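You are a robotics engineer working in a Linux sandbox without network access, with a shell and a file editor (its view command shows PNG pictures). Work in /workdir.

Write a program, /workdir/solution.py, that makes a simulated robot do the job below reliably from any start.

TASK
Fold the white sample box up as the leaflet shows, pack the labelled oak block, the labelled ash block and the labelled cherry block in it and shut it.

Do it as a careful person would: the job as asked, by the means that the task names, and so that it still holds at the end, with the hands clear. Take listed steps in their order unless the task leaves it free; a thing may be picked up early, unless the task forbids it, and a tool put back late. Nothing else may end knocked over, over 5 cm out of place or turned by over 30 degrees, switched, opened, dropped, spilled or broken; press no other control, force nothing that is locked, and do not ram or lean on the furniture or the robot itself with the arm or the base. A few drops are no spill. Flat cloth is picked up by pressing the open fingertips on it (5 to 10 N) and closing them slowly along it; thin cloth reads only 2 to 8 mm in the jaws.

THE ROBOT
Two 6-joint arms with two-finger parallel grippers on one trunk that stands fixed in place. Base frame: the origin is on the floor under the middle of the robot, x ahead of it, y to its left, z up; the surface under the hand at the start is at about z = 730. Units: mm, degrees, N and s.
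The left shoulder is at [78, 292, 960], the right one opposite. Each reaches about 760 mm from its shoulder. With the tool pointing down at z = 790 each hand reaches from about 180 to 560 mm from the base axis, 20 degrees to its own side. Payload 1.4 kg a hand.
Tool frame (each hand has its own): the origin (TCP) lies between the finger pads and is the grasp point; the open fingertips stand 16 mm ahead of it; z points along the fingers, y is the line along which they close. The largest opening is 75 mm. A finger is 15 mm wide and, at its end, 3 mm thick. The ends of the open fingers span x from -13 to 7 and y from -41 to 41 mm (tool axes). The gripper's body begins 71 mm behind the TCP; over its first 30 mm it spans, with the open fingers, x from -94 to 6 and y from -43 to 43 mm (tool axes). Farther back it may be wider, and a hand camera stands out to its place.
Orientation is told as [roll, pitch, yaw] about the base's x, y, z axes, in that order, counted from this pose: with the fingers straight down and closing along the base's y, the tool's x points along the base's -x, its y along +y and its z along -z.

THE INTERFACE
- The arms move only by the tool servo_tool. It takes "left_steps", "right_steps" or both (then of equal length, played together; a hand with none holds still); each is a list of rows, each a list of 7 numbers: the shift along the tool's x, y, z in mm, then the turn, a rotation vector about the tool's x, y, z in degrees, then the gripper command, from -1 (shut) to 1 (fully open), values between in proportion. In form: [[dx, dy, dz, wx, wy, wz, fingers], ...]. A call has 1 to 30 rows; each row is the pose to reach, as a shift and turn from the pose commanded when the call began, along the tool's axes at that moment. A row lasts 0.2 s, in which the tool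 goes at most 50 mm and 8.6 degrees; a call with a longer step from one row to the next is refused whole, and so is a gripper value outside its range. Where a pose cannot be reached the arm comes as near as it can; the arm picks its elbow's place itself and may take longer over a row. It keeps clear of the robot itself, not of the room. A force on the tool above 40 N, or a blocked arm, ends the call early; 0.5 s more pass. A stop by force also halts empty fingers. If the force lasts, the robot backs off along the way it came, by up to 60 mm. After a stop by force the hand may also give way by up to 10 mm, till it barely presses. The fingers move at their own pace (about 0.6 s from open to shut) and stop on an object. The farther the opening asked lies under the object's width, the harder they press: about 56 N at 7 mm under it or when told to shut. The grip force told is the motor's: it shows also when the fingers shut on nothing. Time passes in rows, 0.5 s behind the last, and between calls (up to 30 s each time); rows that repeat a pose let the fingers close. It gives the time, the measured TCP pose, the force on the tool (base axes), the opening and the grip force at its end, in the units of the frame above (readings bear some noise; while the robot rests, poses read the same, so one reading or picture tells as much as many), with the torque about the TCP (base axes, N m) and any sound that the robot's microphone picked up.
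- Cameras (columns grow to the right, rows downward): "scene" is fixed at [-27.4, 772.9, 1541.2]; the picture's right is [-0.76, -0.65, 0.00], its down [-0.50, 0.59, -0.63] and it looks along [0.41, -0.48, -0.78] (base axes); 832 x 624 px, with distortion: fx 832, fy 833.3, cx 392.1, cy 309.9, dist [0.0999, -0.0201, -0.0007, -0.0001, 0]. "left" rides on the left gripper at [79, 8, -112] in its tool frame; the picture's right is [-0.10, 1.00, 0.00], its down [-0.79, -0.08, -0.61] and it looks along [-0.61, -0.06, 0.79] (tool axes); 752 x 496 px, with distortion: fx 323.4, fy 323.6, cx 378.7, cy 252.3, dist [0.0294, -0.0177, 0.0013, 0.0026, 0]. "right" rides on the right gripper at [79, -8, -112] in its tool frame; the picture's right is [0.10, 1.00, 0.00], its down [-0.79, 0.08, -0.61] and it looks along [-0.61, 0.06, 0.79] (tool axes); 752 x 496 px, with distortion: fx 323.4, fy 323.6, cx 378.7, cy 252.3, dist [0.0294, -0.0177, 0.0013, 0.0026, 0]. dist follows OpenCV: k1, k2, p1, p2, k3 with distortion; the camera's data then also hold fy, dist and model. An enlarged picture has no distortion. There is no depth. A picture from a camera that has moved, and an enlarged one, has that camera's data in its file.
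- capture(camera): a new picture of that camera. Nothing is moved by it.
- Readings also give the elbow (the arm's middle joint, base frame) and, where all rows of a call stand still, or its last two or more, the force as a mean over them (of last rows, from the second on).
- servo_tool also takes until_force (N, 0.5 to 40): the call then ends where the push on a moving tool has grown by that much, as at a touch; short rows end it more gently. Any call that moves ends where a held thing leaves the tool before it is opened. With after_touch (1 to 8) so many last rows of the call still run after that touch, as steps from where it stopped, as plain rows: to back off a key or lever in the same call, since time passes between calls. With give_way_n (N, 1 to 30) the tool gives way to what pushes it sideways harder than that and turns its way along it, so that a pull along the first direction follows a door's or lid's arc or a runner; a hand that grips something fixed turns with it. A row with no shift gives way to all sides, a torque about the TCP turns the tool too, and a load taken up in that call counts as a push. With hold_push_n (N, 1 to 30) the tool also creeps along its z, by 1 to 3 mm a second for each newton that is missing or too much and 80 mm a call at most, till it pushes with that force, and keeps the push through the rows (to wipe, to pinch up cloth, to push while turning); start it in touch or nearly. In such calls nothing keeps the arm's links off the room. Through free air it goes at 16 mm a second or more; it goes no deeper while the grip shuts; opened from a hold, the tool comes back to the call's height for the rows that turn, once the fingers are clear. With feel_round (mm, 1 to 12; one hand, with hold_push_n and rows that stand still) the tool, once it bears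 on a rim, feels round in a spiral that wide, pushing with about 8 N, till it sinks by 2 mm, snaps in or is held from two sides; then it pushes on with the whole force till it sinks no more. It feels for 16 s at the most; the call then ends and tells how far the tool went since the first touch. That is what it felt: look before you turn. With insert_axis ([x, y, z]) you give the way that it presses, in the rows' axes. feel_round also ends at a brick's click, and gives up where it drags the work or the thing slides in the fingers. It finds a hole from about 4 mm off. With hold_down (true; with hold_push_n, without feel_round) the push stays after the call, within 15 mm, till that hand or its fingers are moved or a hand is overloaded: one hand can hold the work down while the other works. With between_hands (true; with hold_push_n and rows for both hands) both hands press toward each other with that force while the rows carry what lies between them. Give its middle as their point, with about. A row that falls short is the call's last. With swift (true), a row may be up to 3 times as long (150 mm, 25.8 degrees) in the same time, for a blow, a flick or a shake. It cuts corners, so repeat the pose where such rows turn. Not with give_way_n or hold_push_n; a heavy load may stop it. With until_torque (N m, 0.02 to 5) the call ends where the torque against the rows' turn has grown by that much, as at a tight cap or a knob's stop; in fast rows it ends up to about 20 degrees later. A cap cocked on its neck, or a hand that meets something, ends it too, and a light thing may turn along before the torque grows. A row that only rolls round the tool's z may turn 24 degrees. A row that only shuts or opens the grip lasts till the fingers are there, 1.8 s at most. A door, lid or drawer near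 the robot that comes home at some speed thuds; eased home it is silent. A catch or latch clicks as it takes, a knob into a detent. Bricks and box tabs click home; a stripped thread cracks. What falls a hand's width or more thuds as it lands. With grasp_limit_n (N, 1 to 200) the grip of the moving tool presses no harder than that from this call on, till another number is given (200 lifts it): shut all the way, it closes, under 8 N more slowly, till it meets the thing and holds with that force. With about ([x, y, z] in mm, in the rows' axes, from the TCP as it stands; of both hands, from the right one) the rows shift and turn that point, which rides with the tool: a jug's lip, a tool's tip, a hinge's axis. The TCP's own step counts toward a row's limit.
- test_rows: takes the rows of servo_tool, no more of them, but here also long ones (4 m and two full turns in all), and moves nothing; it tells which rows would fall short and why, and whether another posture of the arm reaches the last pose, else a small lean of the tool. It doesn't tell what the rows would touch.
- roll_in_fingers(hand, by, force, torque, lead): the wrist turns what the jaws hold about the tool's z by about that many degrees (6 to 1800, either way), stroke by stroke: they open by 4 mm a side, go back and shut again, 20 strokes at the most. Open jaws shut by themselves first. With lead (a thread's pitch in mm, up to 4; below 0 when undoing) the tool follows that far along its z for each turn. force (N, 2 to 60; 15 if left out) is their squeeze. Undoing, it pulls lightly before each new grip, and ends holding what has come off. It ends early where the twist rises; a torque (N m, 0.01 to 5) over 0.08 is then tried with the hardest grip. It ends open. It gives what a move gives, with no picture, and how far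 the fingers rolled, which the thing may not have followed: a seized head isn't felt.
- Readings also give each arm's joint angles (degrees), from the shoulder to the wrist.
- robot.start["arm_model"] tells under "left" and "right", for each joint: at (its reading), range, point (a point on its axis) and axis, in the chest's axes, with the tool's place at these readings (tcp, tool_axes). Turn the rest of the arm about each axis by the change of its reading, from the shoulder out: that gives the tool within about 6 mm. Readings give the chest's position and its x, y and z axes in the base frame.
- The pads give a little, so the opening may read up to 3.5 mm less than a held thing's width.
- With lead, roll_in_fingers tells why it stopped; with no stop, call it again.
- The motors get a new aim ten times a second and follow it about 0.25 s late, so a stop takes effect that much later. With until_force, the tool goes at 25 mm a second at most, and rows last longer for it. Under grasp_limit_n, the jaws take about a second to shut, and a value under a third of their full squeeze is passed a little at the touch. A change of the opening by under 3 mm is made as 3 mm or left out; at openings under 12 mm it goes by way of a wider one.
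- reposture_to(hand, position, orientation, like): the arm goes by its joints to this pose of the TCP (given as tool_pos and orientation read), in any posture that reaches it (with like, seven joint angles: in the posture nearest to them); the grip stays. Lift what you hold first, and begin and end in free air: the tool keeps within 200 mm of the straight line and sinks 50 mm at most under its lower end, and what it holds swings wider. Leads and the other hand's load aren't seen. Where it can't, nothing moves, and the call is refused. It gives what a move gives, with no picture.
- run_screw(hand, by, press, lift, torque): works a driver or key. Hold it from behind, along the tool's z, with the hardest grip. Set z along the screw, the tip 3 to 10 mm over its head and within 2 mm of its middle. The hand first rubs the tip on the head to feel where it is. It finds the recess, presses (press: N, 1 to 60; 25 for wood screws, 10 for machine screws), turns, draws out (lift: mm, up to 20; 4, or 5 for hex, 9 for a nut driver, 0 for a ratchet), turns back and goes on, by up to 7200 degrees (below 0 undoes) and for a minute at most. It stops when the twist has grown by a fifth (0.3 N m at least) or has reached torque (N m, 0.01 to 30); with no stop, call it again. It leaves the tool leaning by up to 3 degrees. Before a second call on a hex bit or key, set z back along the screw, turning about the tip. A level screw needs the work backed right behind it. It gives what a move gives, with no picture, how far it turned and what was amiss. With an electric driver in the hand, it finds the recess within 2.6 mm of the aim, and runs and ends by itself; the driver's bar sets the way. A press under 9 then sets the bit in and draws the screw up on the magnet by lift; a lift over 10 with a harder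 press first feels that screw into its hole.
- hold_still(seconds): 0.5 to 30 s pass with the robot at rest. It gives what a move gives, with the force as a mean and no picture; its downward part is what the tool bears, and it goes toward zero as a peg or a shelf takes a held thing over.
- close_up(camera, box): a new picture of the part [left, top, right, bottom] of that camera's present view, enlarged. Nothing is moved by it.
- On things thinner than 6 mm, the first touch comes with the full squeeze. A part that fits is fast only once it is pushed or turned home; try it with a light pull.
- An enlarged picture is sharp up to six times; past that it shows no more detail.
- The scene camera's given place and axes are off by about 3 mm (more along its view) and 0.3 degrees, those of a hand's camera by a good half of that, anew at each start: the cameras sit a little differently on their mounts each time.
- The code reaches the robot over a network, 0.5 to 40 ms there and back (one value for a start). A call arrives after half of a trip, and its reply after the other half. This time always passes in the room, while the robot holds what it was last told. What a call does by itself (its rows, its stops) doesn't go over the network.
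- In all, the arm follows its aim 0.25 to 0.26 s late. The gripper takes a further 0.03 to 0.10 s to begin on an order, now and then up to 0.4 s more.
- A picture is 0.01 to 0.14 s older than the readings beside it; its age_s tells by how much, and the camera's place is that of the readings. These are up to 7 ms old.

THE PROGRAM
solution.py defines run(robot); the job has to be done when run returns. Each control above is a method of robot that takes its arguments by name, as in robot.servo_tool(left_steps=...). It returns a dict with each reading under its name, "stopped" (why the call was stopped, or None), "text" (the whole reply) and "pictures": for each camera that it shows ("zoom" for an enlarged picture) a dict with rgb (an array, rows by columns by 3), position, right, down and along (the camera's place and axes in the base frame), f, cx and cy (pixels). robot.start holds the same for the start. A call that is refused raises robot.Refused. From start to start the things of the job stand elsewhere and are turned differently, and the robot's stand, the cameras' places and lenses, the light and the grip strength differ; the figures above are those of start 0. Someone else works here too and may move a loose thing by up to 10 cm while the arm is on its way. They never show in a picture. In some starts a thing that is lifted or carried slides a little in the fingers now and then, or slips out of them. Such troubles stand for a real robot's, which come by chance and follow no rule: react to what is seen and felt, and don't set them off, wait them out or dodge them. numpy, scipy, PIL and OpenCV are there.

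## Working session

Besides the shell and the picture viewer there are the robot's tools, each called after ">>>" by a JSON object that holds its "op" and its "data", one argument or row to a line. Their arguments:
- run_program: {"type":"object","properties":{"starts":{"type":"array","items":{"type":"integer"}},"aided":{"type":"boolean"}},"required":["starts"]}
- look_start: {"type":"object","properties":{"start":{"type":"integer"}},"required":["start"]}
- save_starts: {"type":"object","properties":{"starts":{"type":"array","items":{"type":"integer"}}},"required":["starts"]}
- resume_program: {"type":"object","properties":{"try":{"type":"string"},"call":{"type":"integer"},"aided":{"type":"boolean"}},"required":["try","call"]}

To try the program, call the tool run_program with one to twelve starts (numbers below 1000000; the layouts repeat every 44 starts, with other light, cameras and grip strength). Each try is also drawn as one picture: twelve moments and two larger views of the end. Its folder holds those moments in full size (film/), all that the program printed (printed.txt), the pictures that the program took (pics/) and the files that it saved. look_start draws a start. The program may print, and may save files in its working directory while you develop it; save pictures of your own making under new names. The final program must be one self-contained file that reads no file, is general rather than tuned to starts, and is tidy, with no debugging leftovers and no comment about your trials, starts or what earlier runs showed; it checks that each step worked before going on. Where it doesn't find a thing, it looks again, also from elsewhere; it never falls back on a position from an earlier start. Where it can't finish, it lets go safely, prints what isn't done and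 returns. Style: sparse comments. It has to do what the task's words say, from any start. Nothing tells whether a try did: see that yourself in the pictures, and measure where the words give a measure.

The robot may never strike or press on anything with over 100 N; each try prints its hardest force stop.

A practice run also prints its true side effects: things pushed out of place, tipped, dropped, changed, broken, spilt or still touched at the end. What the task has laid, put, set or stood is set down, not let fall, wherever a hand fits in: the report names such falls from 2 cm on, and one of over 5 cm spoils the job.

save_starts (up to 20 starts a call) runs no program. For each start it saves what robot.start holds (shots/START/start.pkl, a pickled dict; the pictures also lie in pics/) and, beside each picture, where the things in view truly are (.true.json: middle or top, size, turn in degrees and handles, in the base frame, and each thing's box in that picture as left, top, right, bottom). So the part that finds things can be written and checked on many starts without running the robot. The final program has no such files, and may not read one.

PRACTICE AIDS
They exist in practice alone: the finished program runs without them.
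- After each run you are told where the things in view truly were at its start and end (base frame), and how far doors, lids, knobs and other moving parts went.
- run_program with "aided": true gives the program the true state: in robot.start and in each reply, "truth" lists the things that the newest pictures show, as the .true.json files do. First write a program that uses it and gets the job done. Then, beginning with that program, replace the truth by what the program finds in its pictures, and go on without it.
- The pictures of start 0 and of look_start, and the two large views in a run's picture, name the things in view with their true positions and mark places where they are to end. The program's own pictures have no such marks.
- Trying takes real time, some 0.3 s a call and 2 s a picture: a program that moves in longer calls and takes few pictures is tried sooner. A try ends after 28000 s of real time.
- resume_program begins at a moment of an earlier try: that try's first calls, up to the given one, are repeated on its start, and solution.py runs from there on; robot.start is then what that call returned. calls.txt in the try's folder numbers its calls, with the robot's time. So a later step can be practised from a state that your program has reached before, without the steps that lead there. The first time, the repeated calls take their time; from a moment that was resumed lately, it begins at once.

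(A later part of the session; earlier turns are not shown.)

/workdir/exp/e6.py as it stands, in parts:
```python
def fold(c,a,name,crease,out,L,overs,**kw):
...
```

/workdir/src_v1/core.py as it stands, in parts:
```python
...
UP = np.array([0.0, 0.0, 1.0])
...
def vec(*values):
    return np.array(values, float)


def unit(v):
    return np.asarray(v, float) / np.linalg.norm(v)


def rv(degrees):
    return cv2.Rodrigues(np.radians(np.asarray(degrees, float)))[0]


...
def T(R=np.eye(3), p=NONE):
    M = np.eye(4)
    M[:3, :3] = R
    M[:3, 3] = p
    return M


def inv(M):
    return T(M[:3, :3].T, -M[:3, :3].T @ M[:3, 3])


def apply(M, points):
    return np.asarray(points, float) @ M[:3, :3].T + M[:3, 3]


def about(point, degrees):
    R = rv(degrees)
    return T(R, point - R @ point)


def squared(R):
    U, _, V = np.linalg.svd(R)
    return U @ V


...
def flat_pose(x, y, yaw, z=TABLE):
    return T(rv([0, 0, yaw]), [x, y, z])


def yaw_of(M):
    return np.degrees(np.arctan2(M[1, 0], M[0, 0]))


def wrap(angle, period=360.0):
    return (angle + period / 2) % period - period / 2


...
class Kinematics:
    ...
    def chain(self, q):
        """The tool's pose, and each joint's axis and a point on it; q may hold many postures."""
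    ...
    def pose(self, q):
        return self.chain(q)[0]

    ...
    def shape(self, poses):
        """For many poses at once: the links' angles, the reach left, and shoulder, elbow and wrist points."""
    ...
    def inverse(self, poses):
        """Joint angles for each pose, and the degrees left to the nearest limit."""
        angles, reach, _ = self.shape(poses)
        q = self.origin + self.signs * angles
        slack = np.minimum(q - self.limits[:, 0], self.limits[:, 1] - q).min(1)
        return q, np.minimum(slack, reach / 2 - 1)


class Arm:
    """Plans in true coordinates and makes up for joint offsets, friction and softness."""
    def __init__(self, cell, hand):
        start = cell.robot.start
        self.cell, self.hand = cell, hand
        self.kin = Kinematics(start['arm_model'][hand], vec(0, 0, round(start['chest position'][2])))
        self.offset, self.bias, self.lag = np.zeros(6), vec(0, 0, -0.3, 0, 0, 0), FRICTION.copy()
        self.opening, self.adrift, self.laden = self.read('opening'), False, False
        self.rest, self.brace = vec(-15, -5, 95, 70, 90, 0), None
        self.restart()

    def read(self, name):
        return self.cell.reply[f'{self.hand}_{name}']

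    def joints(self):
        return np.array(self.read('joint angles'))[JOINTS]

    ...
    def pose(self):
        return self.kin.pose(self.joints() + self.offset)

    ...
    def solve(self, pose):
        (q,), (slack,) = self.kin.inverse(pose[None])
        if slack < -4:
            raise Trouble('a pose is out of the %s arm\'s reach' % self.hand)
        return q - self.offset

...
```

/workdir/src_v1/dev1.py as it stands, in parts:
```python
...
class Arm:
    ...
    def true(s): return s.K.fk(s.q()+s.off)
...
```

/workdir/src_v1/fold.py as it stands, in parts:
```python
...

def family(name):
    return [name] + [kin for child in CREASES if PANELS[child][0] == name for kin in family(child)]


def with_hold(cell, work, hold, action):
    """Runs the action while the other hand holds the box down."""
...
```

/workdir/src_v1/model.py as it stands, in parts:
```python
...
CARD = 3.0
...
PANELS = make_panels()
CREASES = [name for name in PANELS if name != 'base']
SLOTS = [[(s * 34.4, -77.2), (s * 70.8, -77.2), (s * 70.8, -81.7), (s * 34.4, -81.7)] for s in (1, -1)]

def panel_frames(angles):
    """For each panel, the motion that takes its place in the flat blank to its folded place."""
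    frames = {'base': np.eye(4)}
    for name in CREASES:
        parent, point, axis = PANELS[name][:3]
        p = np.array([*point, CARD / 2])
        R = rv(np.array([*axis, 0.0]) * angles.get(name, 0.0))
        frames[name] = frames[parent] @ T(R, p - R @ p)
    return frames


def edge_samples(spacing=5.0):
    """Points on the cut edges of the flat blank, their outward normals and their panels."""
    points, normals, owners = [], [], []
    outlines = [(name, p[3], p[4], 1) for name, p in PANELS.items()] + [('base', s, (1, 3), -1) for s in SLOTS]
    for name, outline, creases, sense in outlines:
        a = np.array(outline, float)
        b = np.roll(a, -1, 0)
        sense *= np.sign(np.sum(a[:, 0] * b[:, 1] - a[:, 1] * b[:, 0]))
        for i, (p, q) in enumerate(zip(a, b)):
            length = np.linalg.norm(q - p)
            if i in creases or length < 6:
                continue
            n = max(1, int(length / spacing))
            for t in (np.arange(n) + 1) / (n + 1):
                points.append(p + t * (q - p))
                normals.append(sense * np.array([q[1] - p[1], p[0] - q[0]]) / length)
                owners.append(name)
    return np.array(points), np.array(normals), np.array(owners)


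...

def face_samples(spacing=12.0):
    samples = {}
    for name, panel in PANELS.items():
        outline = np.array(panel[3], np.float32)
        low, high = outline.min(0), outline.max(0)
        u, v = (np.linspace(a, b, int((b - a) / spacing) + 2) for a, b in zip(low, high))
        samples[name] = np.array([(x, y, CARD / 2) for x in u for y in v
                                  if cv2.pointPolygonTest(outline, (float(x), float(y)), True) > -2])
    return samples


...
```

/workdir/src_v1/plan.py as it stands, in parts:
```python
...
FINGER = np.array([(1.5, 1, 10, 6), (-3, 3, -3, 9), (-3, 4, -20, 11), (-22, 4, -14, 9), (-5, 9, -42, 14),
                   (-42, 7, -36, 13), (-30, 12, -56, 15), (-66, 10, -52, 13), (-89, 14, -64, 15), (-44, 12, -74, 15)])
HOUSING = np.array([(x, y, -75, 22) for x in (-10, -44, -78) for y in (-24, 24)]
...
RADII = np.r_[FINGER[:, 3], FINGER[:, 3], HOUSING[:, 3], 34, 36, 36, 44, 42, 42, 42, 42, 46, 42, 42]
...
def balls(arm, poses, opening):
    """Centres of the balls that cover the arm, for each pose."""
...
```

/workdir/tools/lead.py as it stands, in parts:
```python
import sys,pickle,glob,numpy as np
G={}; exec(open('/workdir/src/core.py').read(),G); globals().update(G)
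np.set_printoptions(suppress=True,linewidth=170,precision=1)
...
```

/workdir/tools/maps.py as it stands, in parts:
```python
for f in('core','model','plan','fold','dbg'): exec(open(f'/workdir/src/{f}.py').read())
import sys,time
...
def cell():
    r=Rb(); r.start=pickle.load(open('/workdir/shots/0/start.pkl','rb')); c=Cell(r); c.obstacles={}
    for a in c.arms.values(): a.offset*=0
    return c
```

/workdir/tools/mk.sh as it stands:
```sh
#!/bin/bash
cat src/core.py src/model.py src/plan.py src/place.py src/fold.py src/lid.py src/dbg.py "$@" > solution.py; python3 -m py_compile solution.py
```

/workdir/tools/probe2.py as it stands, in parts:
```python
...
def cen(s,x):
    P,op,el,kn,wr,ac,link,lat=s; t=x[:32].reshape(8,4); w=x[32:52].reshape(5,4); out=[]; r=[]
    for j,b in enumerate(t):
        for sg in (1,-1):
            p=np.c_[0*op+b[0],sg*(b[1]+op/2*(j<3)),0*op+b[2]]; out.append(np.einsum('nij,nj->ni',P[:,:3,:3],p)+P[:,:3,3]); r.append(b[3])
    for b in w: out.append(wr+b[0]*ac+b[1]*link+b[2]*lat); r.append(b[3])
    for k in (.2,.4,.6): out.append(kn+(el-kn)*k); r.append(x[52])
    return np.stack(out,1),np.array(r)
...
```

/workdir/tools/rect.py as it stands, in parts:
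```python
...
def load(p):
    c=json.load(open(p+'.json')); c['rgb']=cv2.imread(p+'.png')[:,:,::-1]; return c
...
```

View /workdir/view/a.jpg

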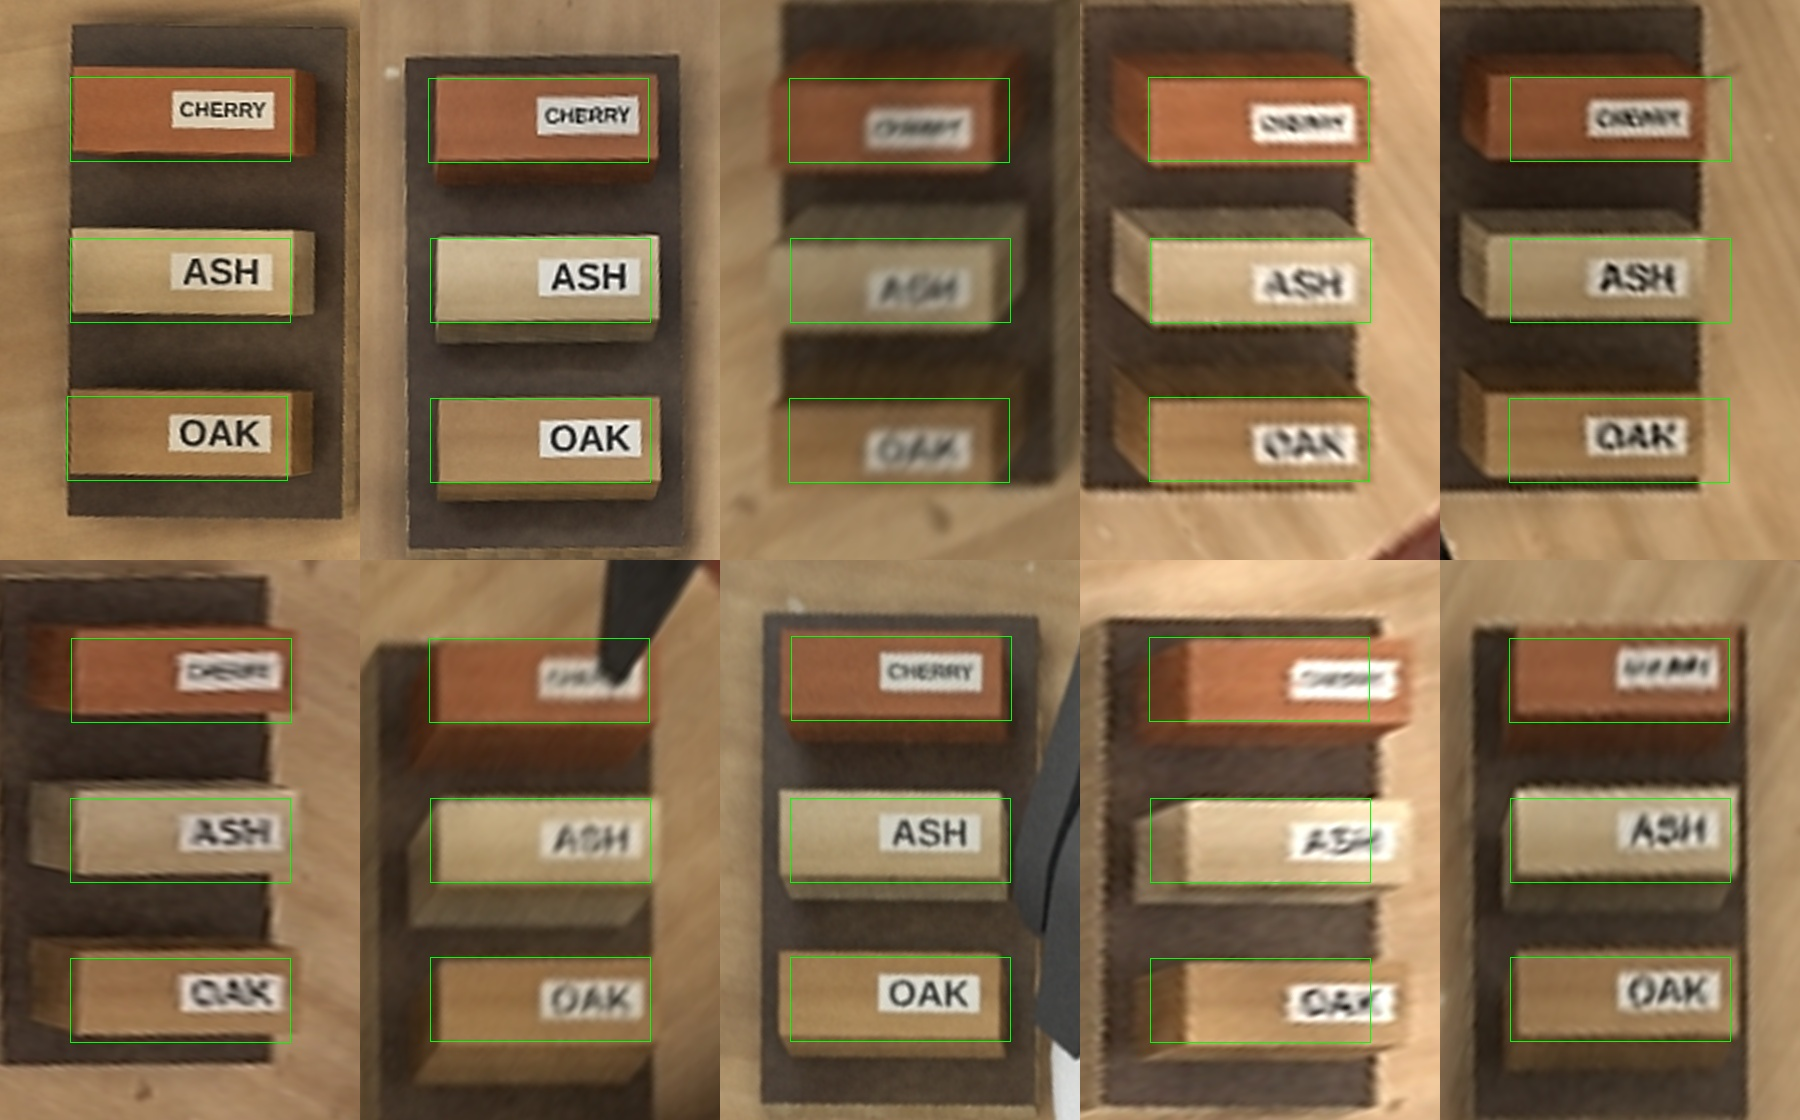

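```bash
cd /workdir
python3 - <<'E'
import re
s=open('src/model.py').read()
a=s.index('def edge_samples'); b=s.index('def face_samples')
s=s[:a]+s[b:]
open('src/model.py','w').write(s)
E
cat > src/see.py <<'E'

# ---------------------------------------------------------------- seeing

# Points on edges, the way along each (the face lies to its left), and what they belong to.
Edges = namedtuple('Edges', 'points along owner cut')


def edges_of(outline, owner=0, creases=(), spacing=7.0, hole=False):
    a = np.array(outline, float)
    b = np.roll(a, -1, 0)
    sense = np.sign(np.sum(a[:, 0] * b[:, 1] - a[:, 1] * b[:, 0])) * (-1 if hole else 1)
    rows = []
    for i, (p, q) in enumerate(zip(a, b)):
        count = int(np.linalg.norm(q - p) / spacing)
        rows += [((*(p + (q - p) * (k + 1) / (count + 1)), 0), (*(sense * unit(q - p)), 0), owner, i not in creases)
                 for k in range(count)]
    return rows


def gathered(rows):
    return Edges(*map(np.array, zip(*rows)))


def picked(table, index):
    return type(table)(*(column[index] for column in table))


def panel_map():
    plan = np.full((560, 320), -1, np.int16)
    for i, panel in enumerate(PANELS.values()):
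        cv2.fillPoly(plan, [np.round((np.array(panel[3]) + (160, 200)) * 16).astype(np.int32)], i, shift=4)
    return plan


NAMES = list(PANELS)
PANEL_MAP = panel_map()
BLANK_EDGES = gathered([row for i, panel in enumerate(PANELS.values()) for row in edges_of(panel[3], i, panel[4])]
                       + [row for slot in SLOTS for row in edges_of(slot, hole=True)])
CARRIES = np.array([[name in family(crease) for crease in CREASES] for name in NAMES])


def box_edges(box, angles, eye, names=NAMES):
    """The edges of these panels at which white card meets something else, as seen from the eye."""
    frames = box @ np.array(list(panel_frames(angles).values()))
    points, along, owner, cut = picked(BLANK_EDGES, np.isin(BLANK_EDGES.owner, [NAMES.index(name) for name in names]))
    R, p = frames[:, :3, :3], frames[:, :3, 3]
    eyes = np.einsum('ki,kij->kj', eye - p, R)
    facing = np.sign(eyes[owner, 2:] - CARD / 2)
    points, out = points + UP * (1 + facing) * CARD / 2, np.cross(along, UP)
    sight = eyes[owner] - points
    distance = np.linalg.norm(sight, axis=1)
    stripe = cut & ((sight * out).sum(1) > 0.22 * distance)
    points, along, probes = (np.einsum('nij,nj->ni', R[owner], x) for x in (points, along * facing, points + 2.5 * out))
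    rays = (probes + p[owner] - eye) @ R
    with np.errstate(all='ignore'):
        share = (CARD / 2 - eyes[:, 2:]) / rays[..., 2]
        hits = np.nan_to_num(eyes[:, None, :2] + share[..., None] * rays[..., :2] + (160.5, 200.5)).clip(0, (319, 559)).astype(int)
    index = np.arange(len(NAMES))[:, None]
    met = (PANEL_MAP[hits[..., 1], hits[..., 0]] == index) & (index != owner) & (share > 0)
    hidden = (met & (share < 1 - 2 / distance)).any(0)
    return picked(Edges(points + p[owner], along, owner, cut), ~hidden & (stripe | ~met.any(0)))


class View:
    """A picture, with the distance from each pixel to the nearest white edge of each direction."""
    BINS = 12

    def __init__(self, cell, name, picture):
        self.cell, self.name, self.arm, self.slip = cell, name, cell.arms.get(name), np.zeros(6)
        self.f, self.centre = vec(picture['f'], picture.get('fy', picture['f'])), vec(picture['cx'], picture['cy'])
        self.rgb, self.mount = np.ascontiguousarray(picture['rgb']), camera_pose(picture)
        self.size = vec(*self.rgb.shape[1::-1])
        if picture.get('dist') is not None:
            K = np.r_[np.c_[np.diag(self.f), self.centre], [UP]]
            maps = cv2.initUndistortRectifyMap(K, np.array(picture['dist']), None, K, self.rgb.shape[1::-1], cv2.CV_32F)
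            self.rgb = cv2.remap(self.rgb, *maps, cv2.INTER_CUBIC, borderMode=cv2.BORDER_REPLICATE)
        if self.arm:
            self.q = self.arm.kin.inverse((self.mount @ inv(self.arm.mount))[None])[0][0]
            self.mount = self.arm.mount
        self.locate()
        logs = np.log(cv2.GaussianBlur(self.rgb.astype(np.float32), (0, 0), 0.8) + 15)
        self.white = logs[..., 2] - 0.72 * logs[..., 0]
        self.covered = self.cover()
        self.distances = self.chamfer()

    def locate(self):
        self.carrier, self.axes, self.pivots = self.arm.kin.chain(self.q + self.arm.offset) if self.arm else (np.eye(4), 0, 0)
        error = self.cell.mount_errors[self.name] + self.slip
        self.pose = self.carrier @ T(rv(error[3:]) @ self.mount[:3, :3], self.mount[:3, 3] + error[:3])
        self.eye = self.pose[:3, 3]

    def project(self, points):
        """Pixels and depths."""
        local = (points - self.eye) @ self.pose[:3, :3]
        return local[..., :2] / np.maximum(local[..., 2:], 1) * self.f + self.centre, local[..., 2]

    def cover(self):
        mask = np.zeros(self.white.shape, np.uint8)
        for arm in self.cell.arms.values():
            centres = balls(arm, arm.pose()[None], arm.read('opening'))[0]
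            for centre, radius, pixel, depth in zip(centres, RADII, *self.project(centres)):
                if depth > radius + 8 and np.abs(pixel).max() < 5000:
                    size = self.f[0] * (radius + 2 + 5 * (arm is not self.arm)) * np.linalg.norm(centre - self.eye) / depth ** 2
                    cv2.circle(mask, tuple(np.round(pixel).astype(int).tolist()), int(size), 1, -1)
        mask[:3], mask[-3:], mask[:, :3], mask[:, -3:] = 1, 1, 1, 1
        return mask > 0

    def chamfer(self):
        dx, dy = (cv2.Sobel(self.white, cv2.CV_32F, *order) * 125 for order in ((1, 0), (0, 1)))
        edges = cv2.Canny(dx.astype(np.int16), dy.astype(np.int16), 26, 42, L2gradient=True) > 0
        rows, columns = np.nonzero(edges & ~self.covered)
        bins = np.arctan2(dy[rows, columns], dx[rows, columns]) / (2 * np.pi) * self.BINS
        maps = np.empty((self.BINS, *edges.shape), np.uint8)
        for k in range(self.BINS):
            mine, blank = np.abs(wrap(bins - k, self.BINS)) < 0.85, np.ones(edges.shape, np.uint8)
            blank[rows[mine], columns[mine]] = 0
            maps[k] = np.minimum(4 * cv2.distanceTransform(blank, cv2.DIST_L2, 3), 255)
        return maps

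    def spots(self, points, along):
        """For edge points: pixels, the way to the white side, pixels per mm, and how much each counts."""
        pixels, depth = self.project(points)
        step = self.project(points + along)[0] - pixels
        length = np.linalg.norm(step, axis=-1) + 1e-9
        x, y = np.moveaxis((pixels + 0.5).clip(0, self.size - 1).astype(int), -1, 0)
        platform = self.eye + (points - self.eye) * ((self.eye[2] - 850) / np.maximum(self.eye[2] - points[..., 2:], 1))
        seen = (depth > 25) & ~self.covered[y, x] & ((platform[..., 0] > 168) | (np.abs(platform[..., 1]) > 435))
        return pixels, step[..., ::-1] * (1, -1) / length[..., None], self.f[0] / np.maximum(depth, 25), seen * np.minimum(length * 1.4, 1)

    def evidence(self, points, along, slack):
        """How well the picture bears each edge point out, give or take `slack` mm, and how much it counts."""
        pixels, inward, scale, weight = self.spots(points, along)
        x, y = np.moveaxis((pixels + 0.5).clip(0, self.size - 1).astype(int), -1, 0)
        k = np.round(np.arctan2(inward[..., 1], inward[..., 0]) / (2 * np.pi) * self.BINS).astype(int) % self.BINS
        return np.exp(-0.5 * (self.distances[k, y, x] / 4 / np.minimum(0.7 + slack * scale, 24)) ** 2), weight

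    def score(self, points, along, slack, chance=0.3):
        found, weight = self.evidence(points, along, slack)
        return ((found - chance) * weight).sum(-1)

    def misfits(self, edges, slack):
        """How far (mm) the picture's edge lies from each edge point, and how moving the point shortens that."""
        pixels, inward, scale, weight = self.spots(edges.points, edges.along)
        reach = np.minimum(1.5 + slack * scale, 40)[:, None]
        steps = np.linspace(-1, 1, int(np.median(reach)) * 4 + 9) * 1.5 * reach

        def whiteness(shift):
            where = pixels[:, None] + (steps + shift)[..., None] * inward[:, None]
            return map_coordinates(self.white, (where[..., 1], where[..., 0]), order=1, mode='nearest')
        rise = whiteness(0.75) - whiteness(-0.75)
        peak = (rise[:, 1:-1] >= rise[:, :-2]) & (rise[:, 1:-1] > rise[:, 2:]) & (rise[:, 1:-1] > 0.045)
        merit = peak * np.minimum(rise[:, 1:-1], 0.16) * np.exp(-0.5 * (steps[:, 1:-1] / reach * 1.5) ** 2)
        i, k = np.arange(len(rise)), merit.argmax(1) + 1
        before, top, after = rise[i, k - 1], rise[i, k], rise[i, k + 1]
        shift = steps[i, k] + (steps[:, 1] - steps[:, 0]) * np.clip((after - before) / (2 * (2 * top - before - after) + 1e-9), -1, 1)
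        pull = np.c_[inward, -(inward * (pixels - self.centre) / self.f).sum(1)] @ self.pose[:3, :3].T
        return shift / scale, pull, weight * peak.any(1), scale


def camera_pose(picture):
    return T(squared(np.array([picture['right'], picture['down'], picture['along']]).T), picture['position'])


def turning(points, pull, axes, pivots):
    """How much a degree about each axis moves each point along its pull."""
    return np.radians(np.cross(points, pull) @ axes.T + pull @ np.cross(pivots, axes).T)


def search(views, edges, frame, span, turn, step):
    """The best place for a rigid thing within a span and turn of the frame; edges tells its edges from an eye."""
    xs, ys = (np.arange(-(s // step), s // step + 1) * step for s in np.broadcast_to(span, 2))
    shifts = np.stack(np.meshgrid(xs, ys, [0.0]), -1).reshape(-1, 1, 3)
    yaws = np.linspace(-turn, turn, 2 * int(np.ceil(turn * 3.5 / step)) + 1)
    scores = np.zeros((len(yaws), len(shifts)))
    for view in views:
        points, along = edges(view.eye)[:2]
        some = slice(None, None, 1 + len(points) // 90)
        for row, yaw in zip(scores, yaws):
            M = about(frame[:3, 3], UP * yaw)
            row += some.step * view.score(apply(M, points[some]) + shifts, along[some] @ M[:3, :3].T, 0.7 * step, 0.35)
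    i, k = np.unravel_index(scores.argmax(), scores.shape)
    return T(p=shifts[k, 0]) @ about(frame[:3, 3], UP * yaws[i]) @ frame, scores[i, k]


SLIP = {'scene': np.repeat([0.3, 0.02], 3), 'left': np.repeat([0.8, 0.13], 3), 'right': np.repeat([0.8, 0.13], 3)}
MOUNT = {'scene': np.repeat([5.0, 0.4], 3), 'left': np.repeat([1.8, 0.2], 3), 'right': np.repeat([1.8, 0.2], 3)}


def refine(cell, views, slacks, leeway, calibrate=False, shift=30.0):
    """Fits the box's place and creases to the views, with the arms' and cameras' errors if asked; gives the doubts left."""
    place, angles = vec(*cell.box[:2, 3], yaw_of(cell.box)), vec(*(cell.angles[name] for name in CREASES))
    unknowns = {'place': (place, place.copy(), shift * vec(1, 1, 0.3)),
                'angles': (angles, angles.copy(), vec(*(leeway.get(name, 0.01) for name in CREASES)))}
    for view in views:
        unknowns[view] = view.slip, 0.0, SLIP[view.name]
        if calibrate:
            unknowns[view.name] = cell.mount_errors[view.name], 0.0, MOUNT[view.name]
            if view.arm:
                unknowns[view.arm] = view.arm.offset, 0.0, np.full(6, 1.5)
    ends = np.cumsum([len(values) for values, _, _ in unknowns.values()])
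    column = {key: slice(end - len(unknowns[key][0]), end) for key, end in zip(unknowns, ends)}
    firmness = np.concatenate([spread for _, _, spread in unknowns.values()]) ** -2.0
    for slack in slacks:
        frames = panel_frames(cell.angles)
        hinges = [(cell.box @ frames[name], *PANELS[name][1:3]) for name in CREASES]
        axes = np.array([M[:3, :2] @ axis for M, _, axis in hinges])
        pivots = np.array([apply(M, (*point, CARD / 2)) for M, point, _ in hinges])
        rows, errors, weights, noises = [], [], [], []
        for view in views:
            edges = box_edges(cell.box, cell.angles, view.eye)
            error, pull, weight, scale = view.misfits(edges, slack)
            J, R = np.zeros((len(error), ends[-1])), view.carrier[:3, :3]
            J[:, column['place']] = np.c_[pull[:, :2], turning(edges.points, pull, UP[None], cell.box[None, :3, 3])]
            J[:, column['angles']] = turning(edges.points, pull, axes, pivots) * CARRIES[edges.owner]
            J[:, column[view]] = -np.c_[pull @ R, turning(edges.points, pull, R.T, view.eye[None])]
            if calibrate:
                J[:, column[view.name]] = J[:, column[view]]
                if view.arm:
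                    J[:, column[view.arm]] = -turning(edges.points, pull, view.axes, view.pivots)
            rows, errors, weights = rows + [J], errors + [error], weights + [weight]
            noises.append(0.4 / scale + np.where(edges.cut, 0.25, 1.5) + slack / 6)
        J, error, weight, noise = map(np.concatenate, (rows, errors, weights, noises))
        strain = np.concatenate([middle - values for values, middle, _ in unknowns.values()]) * firmness
        change = np.zeros(ends[-1])
        for wide in (4, 2, 1.5, 1, 1):
            weighted = J.T * (0.3 * weight / (noise ** 2 + ((error - J @ change) / wide) ** 2))
            information = weighted @ J + np.diag(firmness)
            change = np.linalg.solve(information, weighted @ error + strain)
        for key, (values, _, _) in unknowns.items():
            values += change[column[key]]
        cell.box = flat_pose(*place)
        cell.angles.update(zip(CREASES, angles))
        for view in views:
            view.locate()
    return dict(zip(['x', 'y', 'yaw'] + CREASES, np.sqrt(np.diag(np.linalg.inv(information)))))


def support(cell, views, names=NAMES):
    """How many edge points of these panels the views bear out, and which share that is of those in sight."""
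    found = total = 0.0
    for view in views:
        edges = box_edges(cell.box, cell.angles, view.eye, names)
        evidence, weight = view.evidence(edges.points, edges.along, np.where(edges.cut, 1.0, 2.5))
        found, total = found + evidence @ weight, total + weight.sum()
    return found, found / (total + 1e-6)
E
python3 - <<'E'
s=open('/workdir/src/fold.py').read()
fam='''def family(name):
    return [name] + [kin for child in CREASES if PANELS[child][0] == name for kin in family(child)]


'''
s=s.replace(fam,''); open('/workdir/src/fold.py','w').write(s)
m=open('/workdir/src/model.py').read()
m=m.replace('def panel_frames',fam+'def panel_frames'); open('/workdir/src/model.py','w').write(m)
c=open('/workdir/src/core.py').read()
c=c.replace('''        self.rest, self.brace = vec(-15, -5, 95, 70, 90, 0), None
''','''        self.rest, self.brace = vec(-15, -5, 95, 70, 90, 0), None
        self.mount = inv(self.kin.pose(self.joints())) @ camera_pose(start['pictures'][hand])
''')
open('/workdir/src/core.py','w').write(c)
E
cat > tools/v0.py <<'E'
# offline vision helpers: exec(open('tools/v0.py').read())
import pickle,json,time,sys,glob
for f in ('core','model','plan','see'): exec(open(f'/workdir/src/{f}.py').read())
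np.set_printoptions(suppress=True,linewidth=170,precision=1)
class C0:
    def __init__(s,start):
        class R: pass
        s.robot=R(); s.robot.start=start; s.reply=start; s.arms={}
        s.arms={h:Arm(s,h) for h in('left','right')}; s.mount_errors={n:np.zeros(6) for n in('scene','left','right')}
        s.box=flat_pose(400,160,0); s.angles={n:0. for n in CREASES}
def shot(i): return pickle.load(open(f'/workdir/shots/{i}/start.pkl','rb'))
def truth(i): return {t['name']:t for t in json.load(open(f'/workdir/shots/{i}/pics/000_scene.true.json'))['things']}
def loadpic(p):
    c=json.load(open(p+'.json')); c['rgb']=cv2.imread(p+'.png')[:,:,::-1]; return c
def draw(c,v,edges=None,text=''):
    im=v.rgb[:,:,::-1].copy(); im[v.covered]=im[v.covered]//2+np.uint8([60,0,0])
    e=edges or box_edges(c.box,c.angles,v.eye); px,inw,sc,w=v.spots(e.points,e.along); ev=v.evidence(e.points,e.along,np.where(e.cut,1,2.5))[0]
    for p,k,x in zip(px,w,ev):
        if k>0: cv2.circle(im,tuple(np.round(p).astype(int).tolist()),2,(0,200,0) if x>0.5 else (0,0,255),-1)
    cv2.putText(im,text,(5,25),0,0.8,(255,0,255),2); return im
def sheet(ims,cols,w,out='/workdir/view/a.jpg'):
    h=int(w*0.7); ims=[cv2.resize(i,(w,h),interpolation=cv2.INTER_AREA) for i in ims]; ims+=[ims[0]*0]*(-len(ims)%cols)
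    cv2.imwrite(out,np.vstack([np.hstack(ims[i:i+cols]) for i in range(0,len(ims),cols)]))
E
cat > /tmp/t1.py <<'E'
exec(open('tools/v0.py').read())
ims=[]
for i in range(44):
    st=shot(i); c=C0(st); t=time.time(); V={n:View(c,n,st['pictures'][n]) for n in('scene','left','right')}; tb=truth(i)['white sample box']; t1=time.time()-t; out=''
    for n,v in V.items():
        c.box=flat_pose(400,170,0); 
        c.box,s=search([v],lambda eye:box_edges(c.box,c.angles,eye),c.box,(180,180),45,12)
        refine(c,[v],(12,8,5,3,2,1.5),{},True); f,sh=support(c,[v])
        out+=f' {n[0]} {s:3.0f} {f:3.0f} {sh:.2f} {c.box[0,3]-tb["centre"][0]:4.0f}{c.box[1,3]-tb["centre"][1]:4.0f}{yaw_of(c.box)-tb["yaw"]:4.0f} |'
        if i in(1,6,9): ims.append(draw(c,v,text=f'{i} {n}'))
    print(f'{i:2d}',out,round(t1,1),round(time.time()-t,1))
sheet(ims,3,640)
E
python3 /tmp/t1.py
```

```text
 0  s 139 226 0.99   -1   7   0 | l 112 166 0.96    4   2   0 | r  60 105 0.93  -29  -3   5 | 0.3 2.2
 1  s 111 177 0.88   -4   3   0 | l  86 146 0.97   13  -3  -2 | r  53 111 0.98   32  -4  -6 | 0.3 2.0
 2  s  82 149 0.80   -0   8   1 | l  87 138 0.98    0   3   1 | r  42  75 0.98  -19   0   3 | 0.2 1.6
 3  s 114 210 0.83  -12   6   0 | l  88 166 0.98    4   0   1 | r  48 123 0.99   -4  -1  -0 | 0.2 1.8
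 4  s 144 224 0.97   -6   4  -0 | l  79 184 0.98  -19   8   1 | r  13  17 0.47  -36-218 -39 | 0.2 1.9
 5  s 108 187 0.83    3 -13   0 | l 123 205 0.98   -2   4   3 | r  47  93 0.92  -32   6   4 | 0.2 2.1
 6  s  70 140 0.85   -4  13  -0 | l  90 139 0.99    1   3  -1 | r  25  31 0.27   10-224  -9 | 0.3 2.0
 7  s 124 229 0.83   -1   8   0 | l  70 129 0.97   -1  -3   3 | r  34  55 0.98   -2  -3   1 | 0.2 2.0
 8  s 118 189 0.99   -5   5  -0 | l  83 141 0.94    2   2   2 | r  52  83 0.94   36  -7  -8 | 0.2 2.0
 9  s 146 232 0.98   -1   9   0 | l  96 183 0.85   14  -5  -2 | r  58  91 0.92    5  -5  -0 | 0.2 1.9
10  s  89 144 0.98   -5   1  -0 | l 102 165 0.94    0  -6  -2 | r  10  11 0.73  -32 -57  -1 | 0.2 1.6
11  s 119 191 0.94   -8   9  -0 | l  78 129 0.97    6   0  -0 | r  75 133 0.98  -22   6   2 | 0.2 1.8
12  s 121 205 0.98   -5   6   0 | l  98 184 0.87    3  -6  -1 | r  44 111 0.93    7 -10  -2 | 0.2 1.8
13  s 104 204 0.80   -2   2   0 | l 111 200 0.98   -0  -2   1 | r  63 118 0.90    2  -4   0 | 0.2 1.9
14  s 110 201 0.98   -8  15  -0 | l 103 194 0.97   -6  -3  -2 | r  24 123 0.82  -11  -3  -1 | 0.2 2.0
15  s  46  69 0.94   -7  -2  -0 | l  66 125 0.93   17   2  -5 | r  34  62 0.98   -0  -2  -0 | 0.2 1.9
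16  s  78 128 0.93  -10   8   0 | l  71 180 0.95  -11  -0   2 | r  22  36 0.85   -8  -5   0 | 0.2 1.9
17  s 102 183 0.83   -5   3   0 | l 115 189 0.94   -0  12   2 | r  26  96 0.90  -15  -7   1 | 0.2 1.8
18  s 123 205 0.82   -3   5   0 | l  92 198 0.98    6 -14  -4 | r  59 127 0.94    3  -6  -2 | 0.2 1.6
19  s  43  73 0.91   -3   2  -0 | l  79 132 0.99   -3   2  -3 | r  72 130 0.97    1   0  -1 | 0.2 1.6
20  s 130 216 0.96   -8   3   0 | l  78 167 0.94   -8   6   3 | r  11   3 0.14  -90-217 -12 | 0.2 1.9
21  s 119 198 0.99   -4   5   1 | l 107 189 0.83    7  -8  -2 | r   7  11 0.46  169  57 -24 | 0.2 1.9
22  s 110 185 0.79   -3  -3  -0 | l 113 177 0.95    5   2   2 | r  60 109 0.97   -6  -2   0 | 0.2 1.7
23  s 108 179 0.96    1   7   0 | l  75 155 0.95   -9   5   3 | r  28  86 0.85  -12   1   1 | 0.2 1.9
24  s 109 195 0.83   -3   5  -0 | l 124 211 0.96   15  -2  -1 | r  20  61 0.76  -45  15   3 | 0.2 1.8
25  s 119 205 0.98   -4   5   0 | l 106 194 0.97   -5  -5   0 | r  30  47 0.86  -16  -2   2 | 0.3 1.8
26  s 115 205 0.98   -8   2  -1 | l  86 194 0.96   22  -4  -2 | r  20  25 0.86   30 -31  -3 | 0.2 1.7
27  s  86 158 0.98   -7  -4  -0 | l 123 211 0.98   -3   7   2 | r  24  17 0.24  -44-191   7 | 0.2 2.0
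28  s 109 176 0.57   -1  -6   0 | l  60 139 0.94  -17  -5  -4 | r  75 132 0.93  -12  -3   4 | 0.2 1.7
29  s 132 224 0.82   -4   7   0 | l  82 163 0.98   -7   3   1 | r  49  70 0.98  -13  -1   2 | 0.2 2.0
30  s  71 120 0.93    5   1   0 | l  90 142 0.99   -7  -3   5 | r  50  79 0.98   -0  -1  -0 | 0.2 1.9
31  s 114 197 0.98   -5   6   0 | l 112 199 0.86   -3  -7  -2 | r  41  65 0.99  -14   1   1 | 0.2 1.8
32  s 126 226 0.80    3   9  -0 | l  93 178 0.93  -14   9   2 | r  56 102 0.98  -10   2   2 | 0.2 1.6
33  s 115 186 0.98    3   2   0 | l  69 125 0.97    8  -4   8 | r  14  19 0.97   26  -1  -3 | 0.2 2.0
34  s 143 239 0.99   -6   3  -0 | l  86 144 0.98   -1  -1  -3 | r   0   0 0.00 -147-245 -44 | 0.2 2.2
35  s  60  94 0.93   -2   1   1 | l  77 129 0.99  -14  -1   3 | r  20  29 0.99   -5  -8   0 | 0.2 1.7
36  s 102 186 0.97   -3   5  -0 | l 104 182 0.91   -4   4  -1 | r  19  18 0.48  -80-133  16 | 0.2 1.7
37  s 121 220 0.83    0   3   0 | l 113 179 0.99    0   3   1 | r  36  92 0.97  -29   8   3 | 0.2 1.6
38  s 109 182 0.98  -10   1  -0 | l 117 198 0.97   10  -5  -3 | r  24  39 0.88    5   4  -1 | 0.2 1.6
39  s  94 184 0.85    5 -11   0 | l  94 187 0.82   16  -4  -0 | r  39  82 0.74   11 -13  -1 | 0.2 1.9
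40  s 124 201 0.98  -11   5  -1 | l 117 209 0.97   -5  -0   0 | r  19  11 0.33 -259 -87  -4 | 0.2 1.9
41  s 118 204 0.84    1   6   1 | l 126 206 0.94    2   7   3 | r  28  45 0.85    7 -30  -0 | 0.2 1.9
42  s 121 205 0.97    7   8   1 | l  95 174 0.98    7   3   2 | r  18  25 0.95    7  26  -3 | 0.2 2.0
43  s 106 200 0.78   -6   9  -0 | l  65 146 0.98  -16  -5   3 | r  63 110 0.88   10  -6  -2 | 0.2 2.1
```

View /workdir/view/a.jpg

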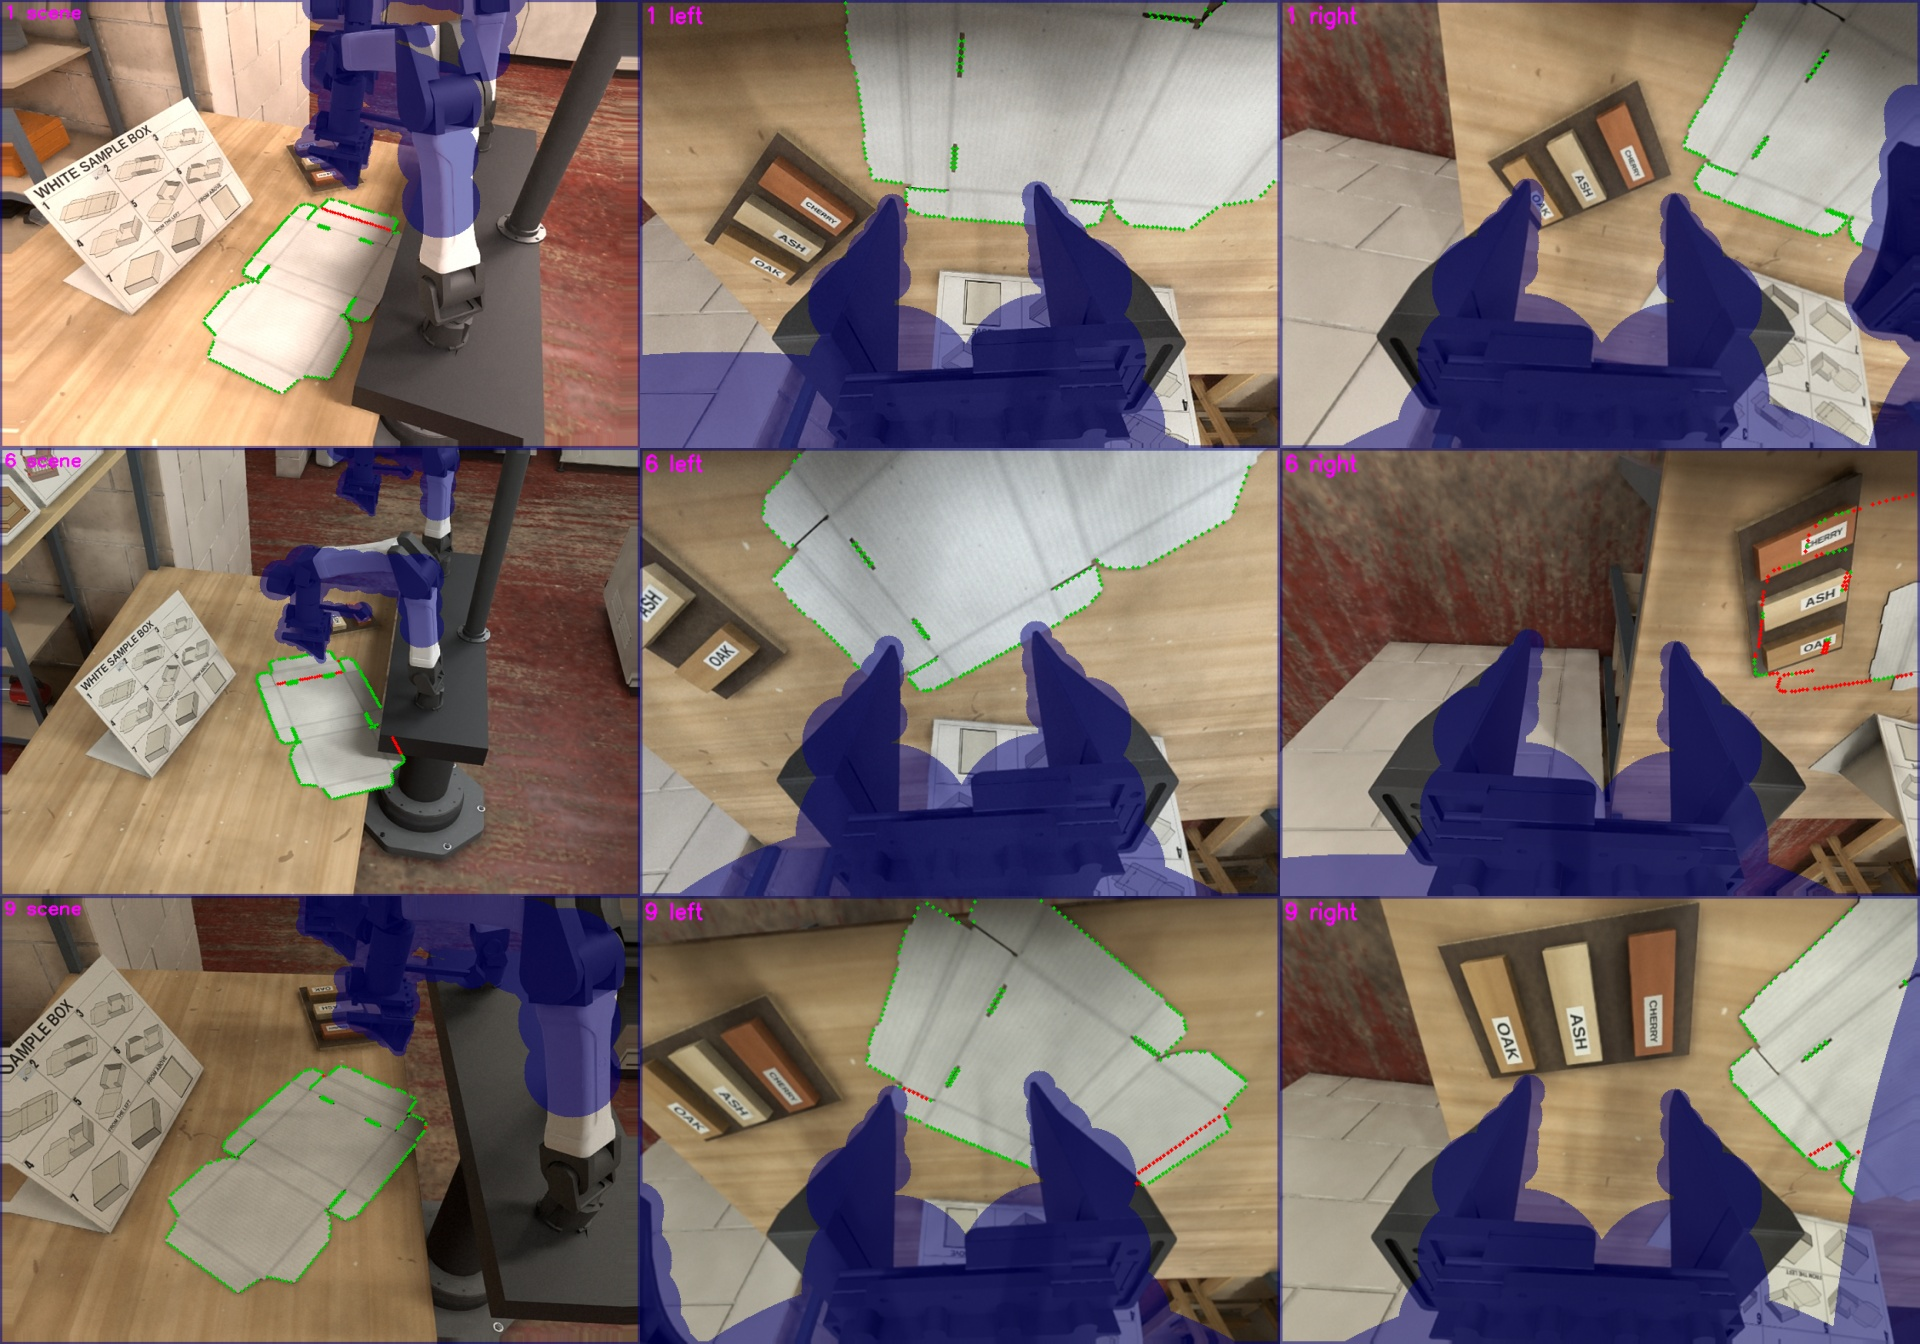

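```bash
cd /workdir; python3 - <<'E'
s=open('src/see.py').read()
s=s.replace('''    points, out = points + UP * (1 + facing) * CARD / 2, np.cross(along, UP)
''','''    out = np.cross(along, UP)
    probes, points = points + 2.5 * out + UP * CARD / 2, points + UP * (1 + facing) * CARD / 2
''').replace("(points, along * facing, points + 2.5 * out))","(points, along * facing, probes))")
s=s.replace("return shift / scale, pull,","return (shift + BLOOM) / scale, pull,").replace("NAMES = list(PANELS)","BLOOM = 0.0\nNAMES = list(PANELS)")
open('src/see.py','w').write(s)
s=open('src/plan.py').read()
s=s.replace("(-89, 14, -64, 15), (-44, 12, -74, 15)])","(-89, 14, -64, 15), (-44, 12, -74, 15),\n                   (-3, 15, -57, 13)])")
open('src/plan.py','w').write(s)
E
cat > /tmp/t2.py <<'E'
exec(open('tools/v0.py').read())
D=[]
for i in range(0,44,2):
    st=shot(i); c=C0(st); V={n:View(c,n,st['pictures'][n]) for n in('scene','left')}; tb=truth(i)['white sample box']; D.append((c,V,tb))
for n in('scene','left'):
  for BLOOM in(0,0.3,0.6,0.9,1.2):
    out=[]
    for c,V,tb in D:
        v=V[n]
        if BLOOM==0:
            c.box=flat_pose(*tb['centre'][:2],tb['yaw']); c.box,s=search([v],lambda eye:box_edges(c.box,c.angles,eye),c.box,36,8,12); refine(c,[v],(12,8,5,3),{},True)
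        refine(c,[v],(2,1.5,1.5),{},True); e=box_edges(c.box,c.angles,v.eye); r,_,w,sc=v.misfits(e,1.5); k=(w>0)&(abs(r*sc)<1.5)
        out.append((*(c.box[:2,3]-tb['centre'][:2]),c.mount_errors[n][2],10*np.mean((r*sc)[k]),10*np.std((r*sc)[k]),100*support(c,[v])[1]))
    print(n,BLOOM,np.mean(out,0),np.std(out,0))
BLOOM=0.5
# mean residual per edge, left camera
acc={}
for c,V,tb in D:
    v=V['left']; refine(c,[v],(2,1.5,1.5),{},True); e=box_edges(c.box,c.angles,v.eye); r,_,w,sc=v.misfits(e,1.5); P=apply(inv(c.box),e.points); A=e.along@c.box[:3,:3]
    for p,a,o,x,k in zip(P,A,e.owner,r,w):
        if k>0: acc.setdefault((NAMES[o],int(round(np.degrees(np.arctan2(-a[0],a[1]))/15))*15%360,(int(p[1]) if abs(a[0])>.99 else int(p[0]) if abs(a[1])>.99 else 0)),[]).append(-x)
print('; '.join(f'{k[0]} {k[1]} {k[2]}: {np.median(x):.1f} ({len(x)})' for k,x in sorted(acc.items()) if len(x)>8 and abs(np.median(x))>.25))
E
python3 /tmp/t2.py
```

```text
scene 0 [-4.1  4.9 -5.  -0.5  2.6 96. ] [4.6 4.7 2.1 0.5 0.3 3. ]
scene 0.3 [-2.8  3.9 -3.8  0.7  2.9 94.8] [3.9 4.1 1.9 0.5 0.5 3. ]
scene 0.6 [-1.3  2.7 -2.3  1.8  3.9 92. ] [3.7 3.8 1.8 0.4 0.6 3.1]
scene 0.9 [ 0.3  1.5 -0.6  2.   4.3 88.2] [4.2 3.9 1.9 0.3 0.3 3.1]
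scene 1.2 [ 1.9  0.3  1.   1.6  3.9 82.5] [5.2 4.5 2.1 0.3 0.5 3.5]
left 0 [-0.6 -0.1  0.3 -1.1  2.8 96.3] [10.4  6.   0.4  0.4  0.4  2.2]
left 0.3 [ 0.4 -0.1  0.3  0.   2.4 95.3] [10.6  6.2  0.4  0.3  0.3  2.3]
left 0.6 [ 1.4 -0.2  0.3  1.2  2.9 93.2] [10.6  6.3  0.4  0.2  0.2  2.4]
left 0.9 [ 2.2 -0.4  0.2  2.1  3.8 90.4] [10.7  6.3  0.4  0.3  0.3  2.5]
left 1.2 [ 3.  -0.4  0.2  2.2  4.3 86.1] [10.8  6.4  0.4  0.2  0.4  2.6]
back 0 96: -0.9 (78); back ear+ 180 99: -0.7 (90); base 90 -81: -0.3 (215); front 180 -97: -0.8 (66); front ear+ 180 99: -1.0 (121); wing+ 285 0: -0.3 (14); wing- 180 -131: -0.4 (114)
```

```bash
cd /workdir; sed -i 's/^BLOOM = 0.0/BLOOM = 0.25  # pixels by which white spreads/' src/see.py; cat > /tmp/t3.py <<'E'
exec(open('tools/v0.py').read())
ims=[]
for i in (5,39):
    st=shot(i); c=C0(st); v=View(c,'scene',st['pictures']['scene']); ims.append(v.rgb[:400,432:,::-1])
im=cv2.resize(np.hstack(ims),None,fx=2,fy=2,interpolation=cv2.INTER_CUBIC); cv2.imwrite('view/a.jpg',im)
E
python3 /tmp/t3.py
```

```text
(no output)
```

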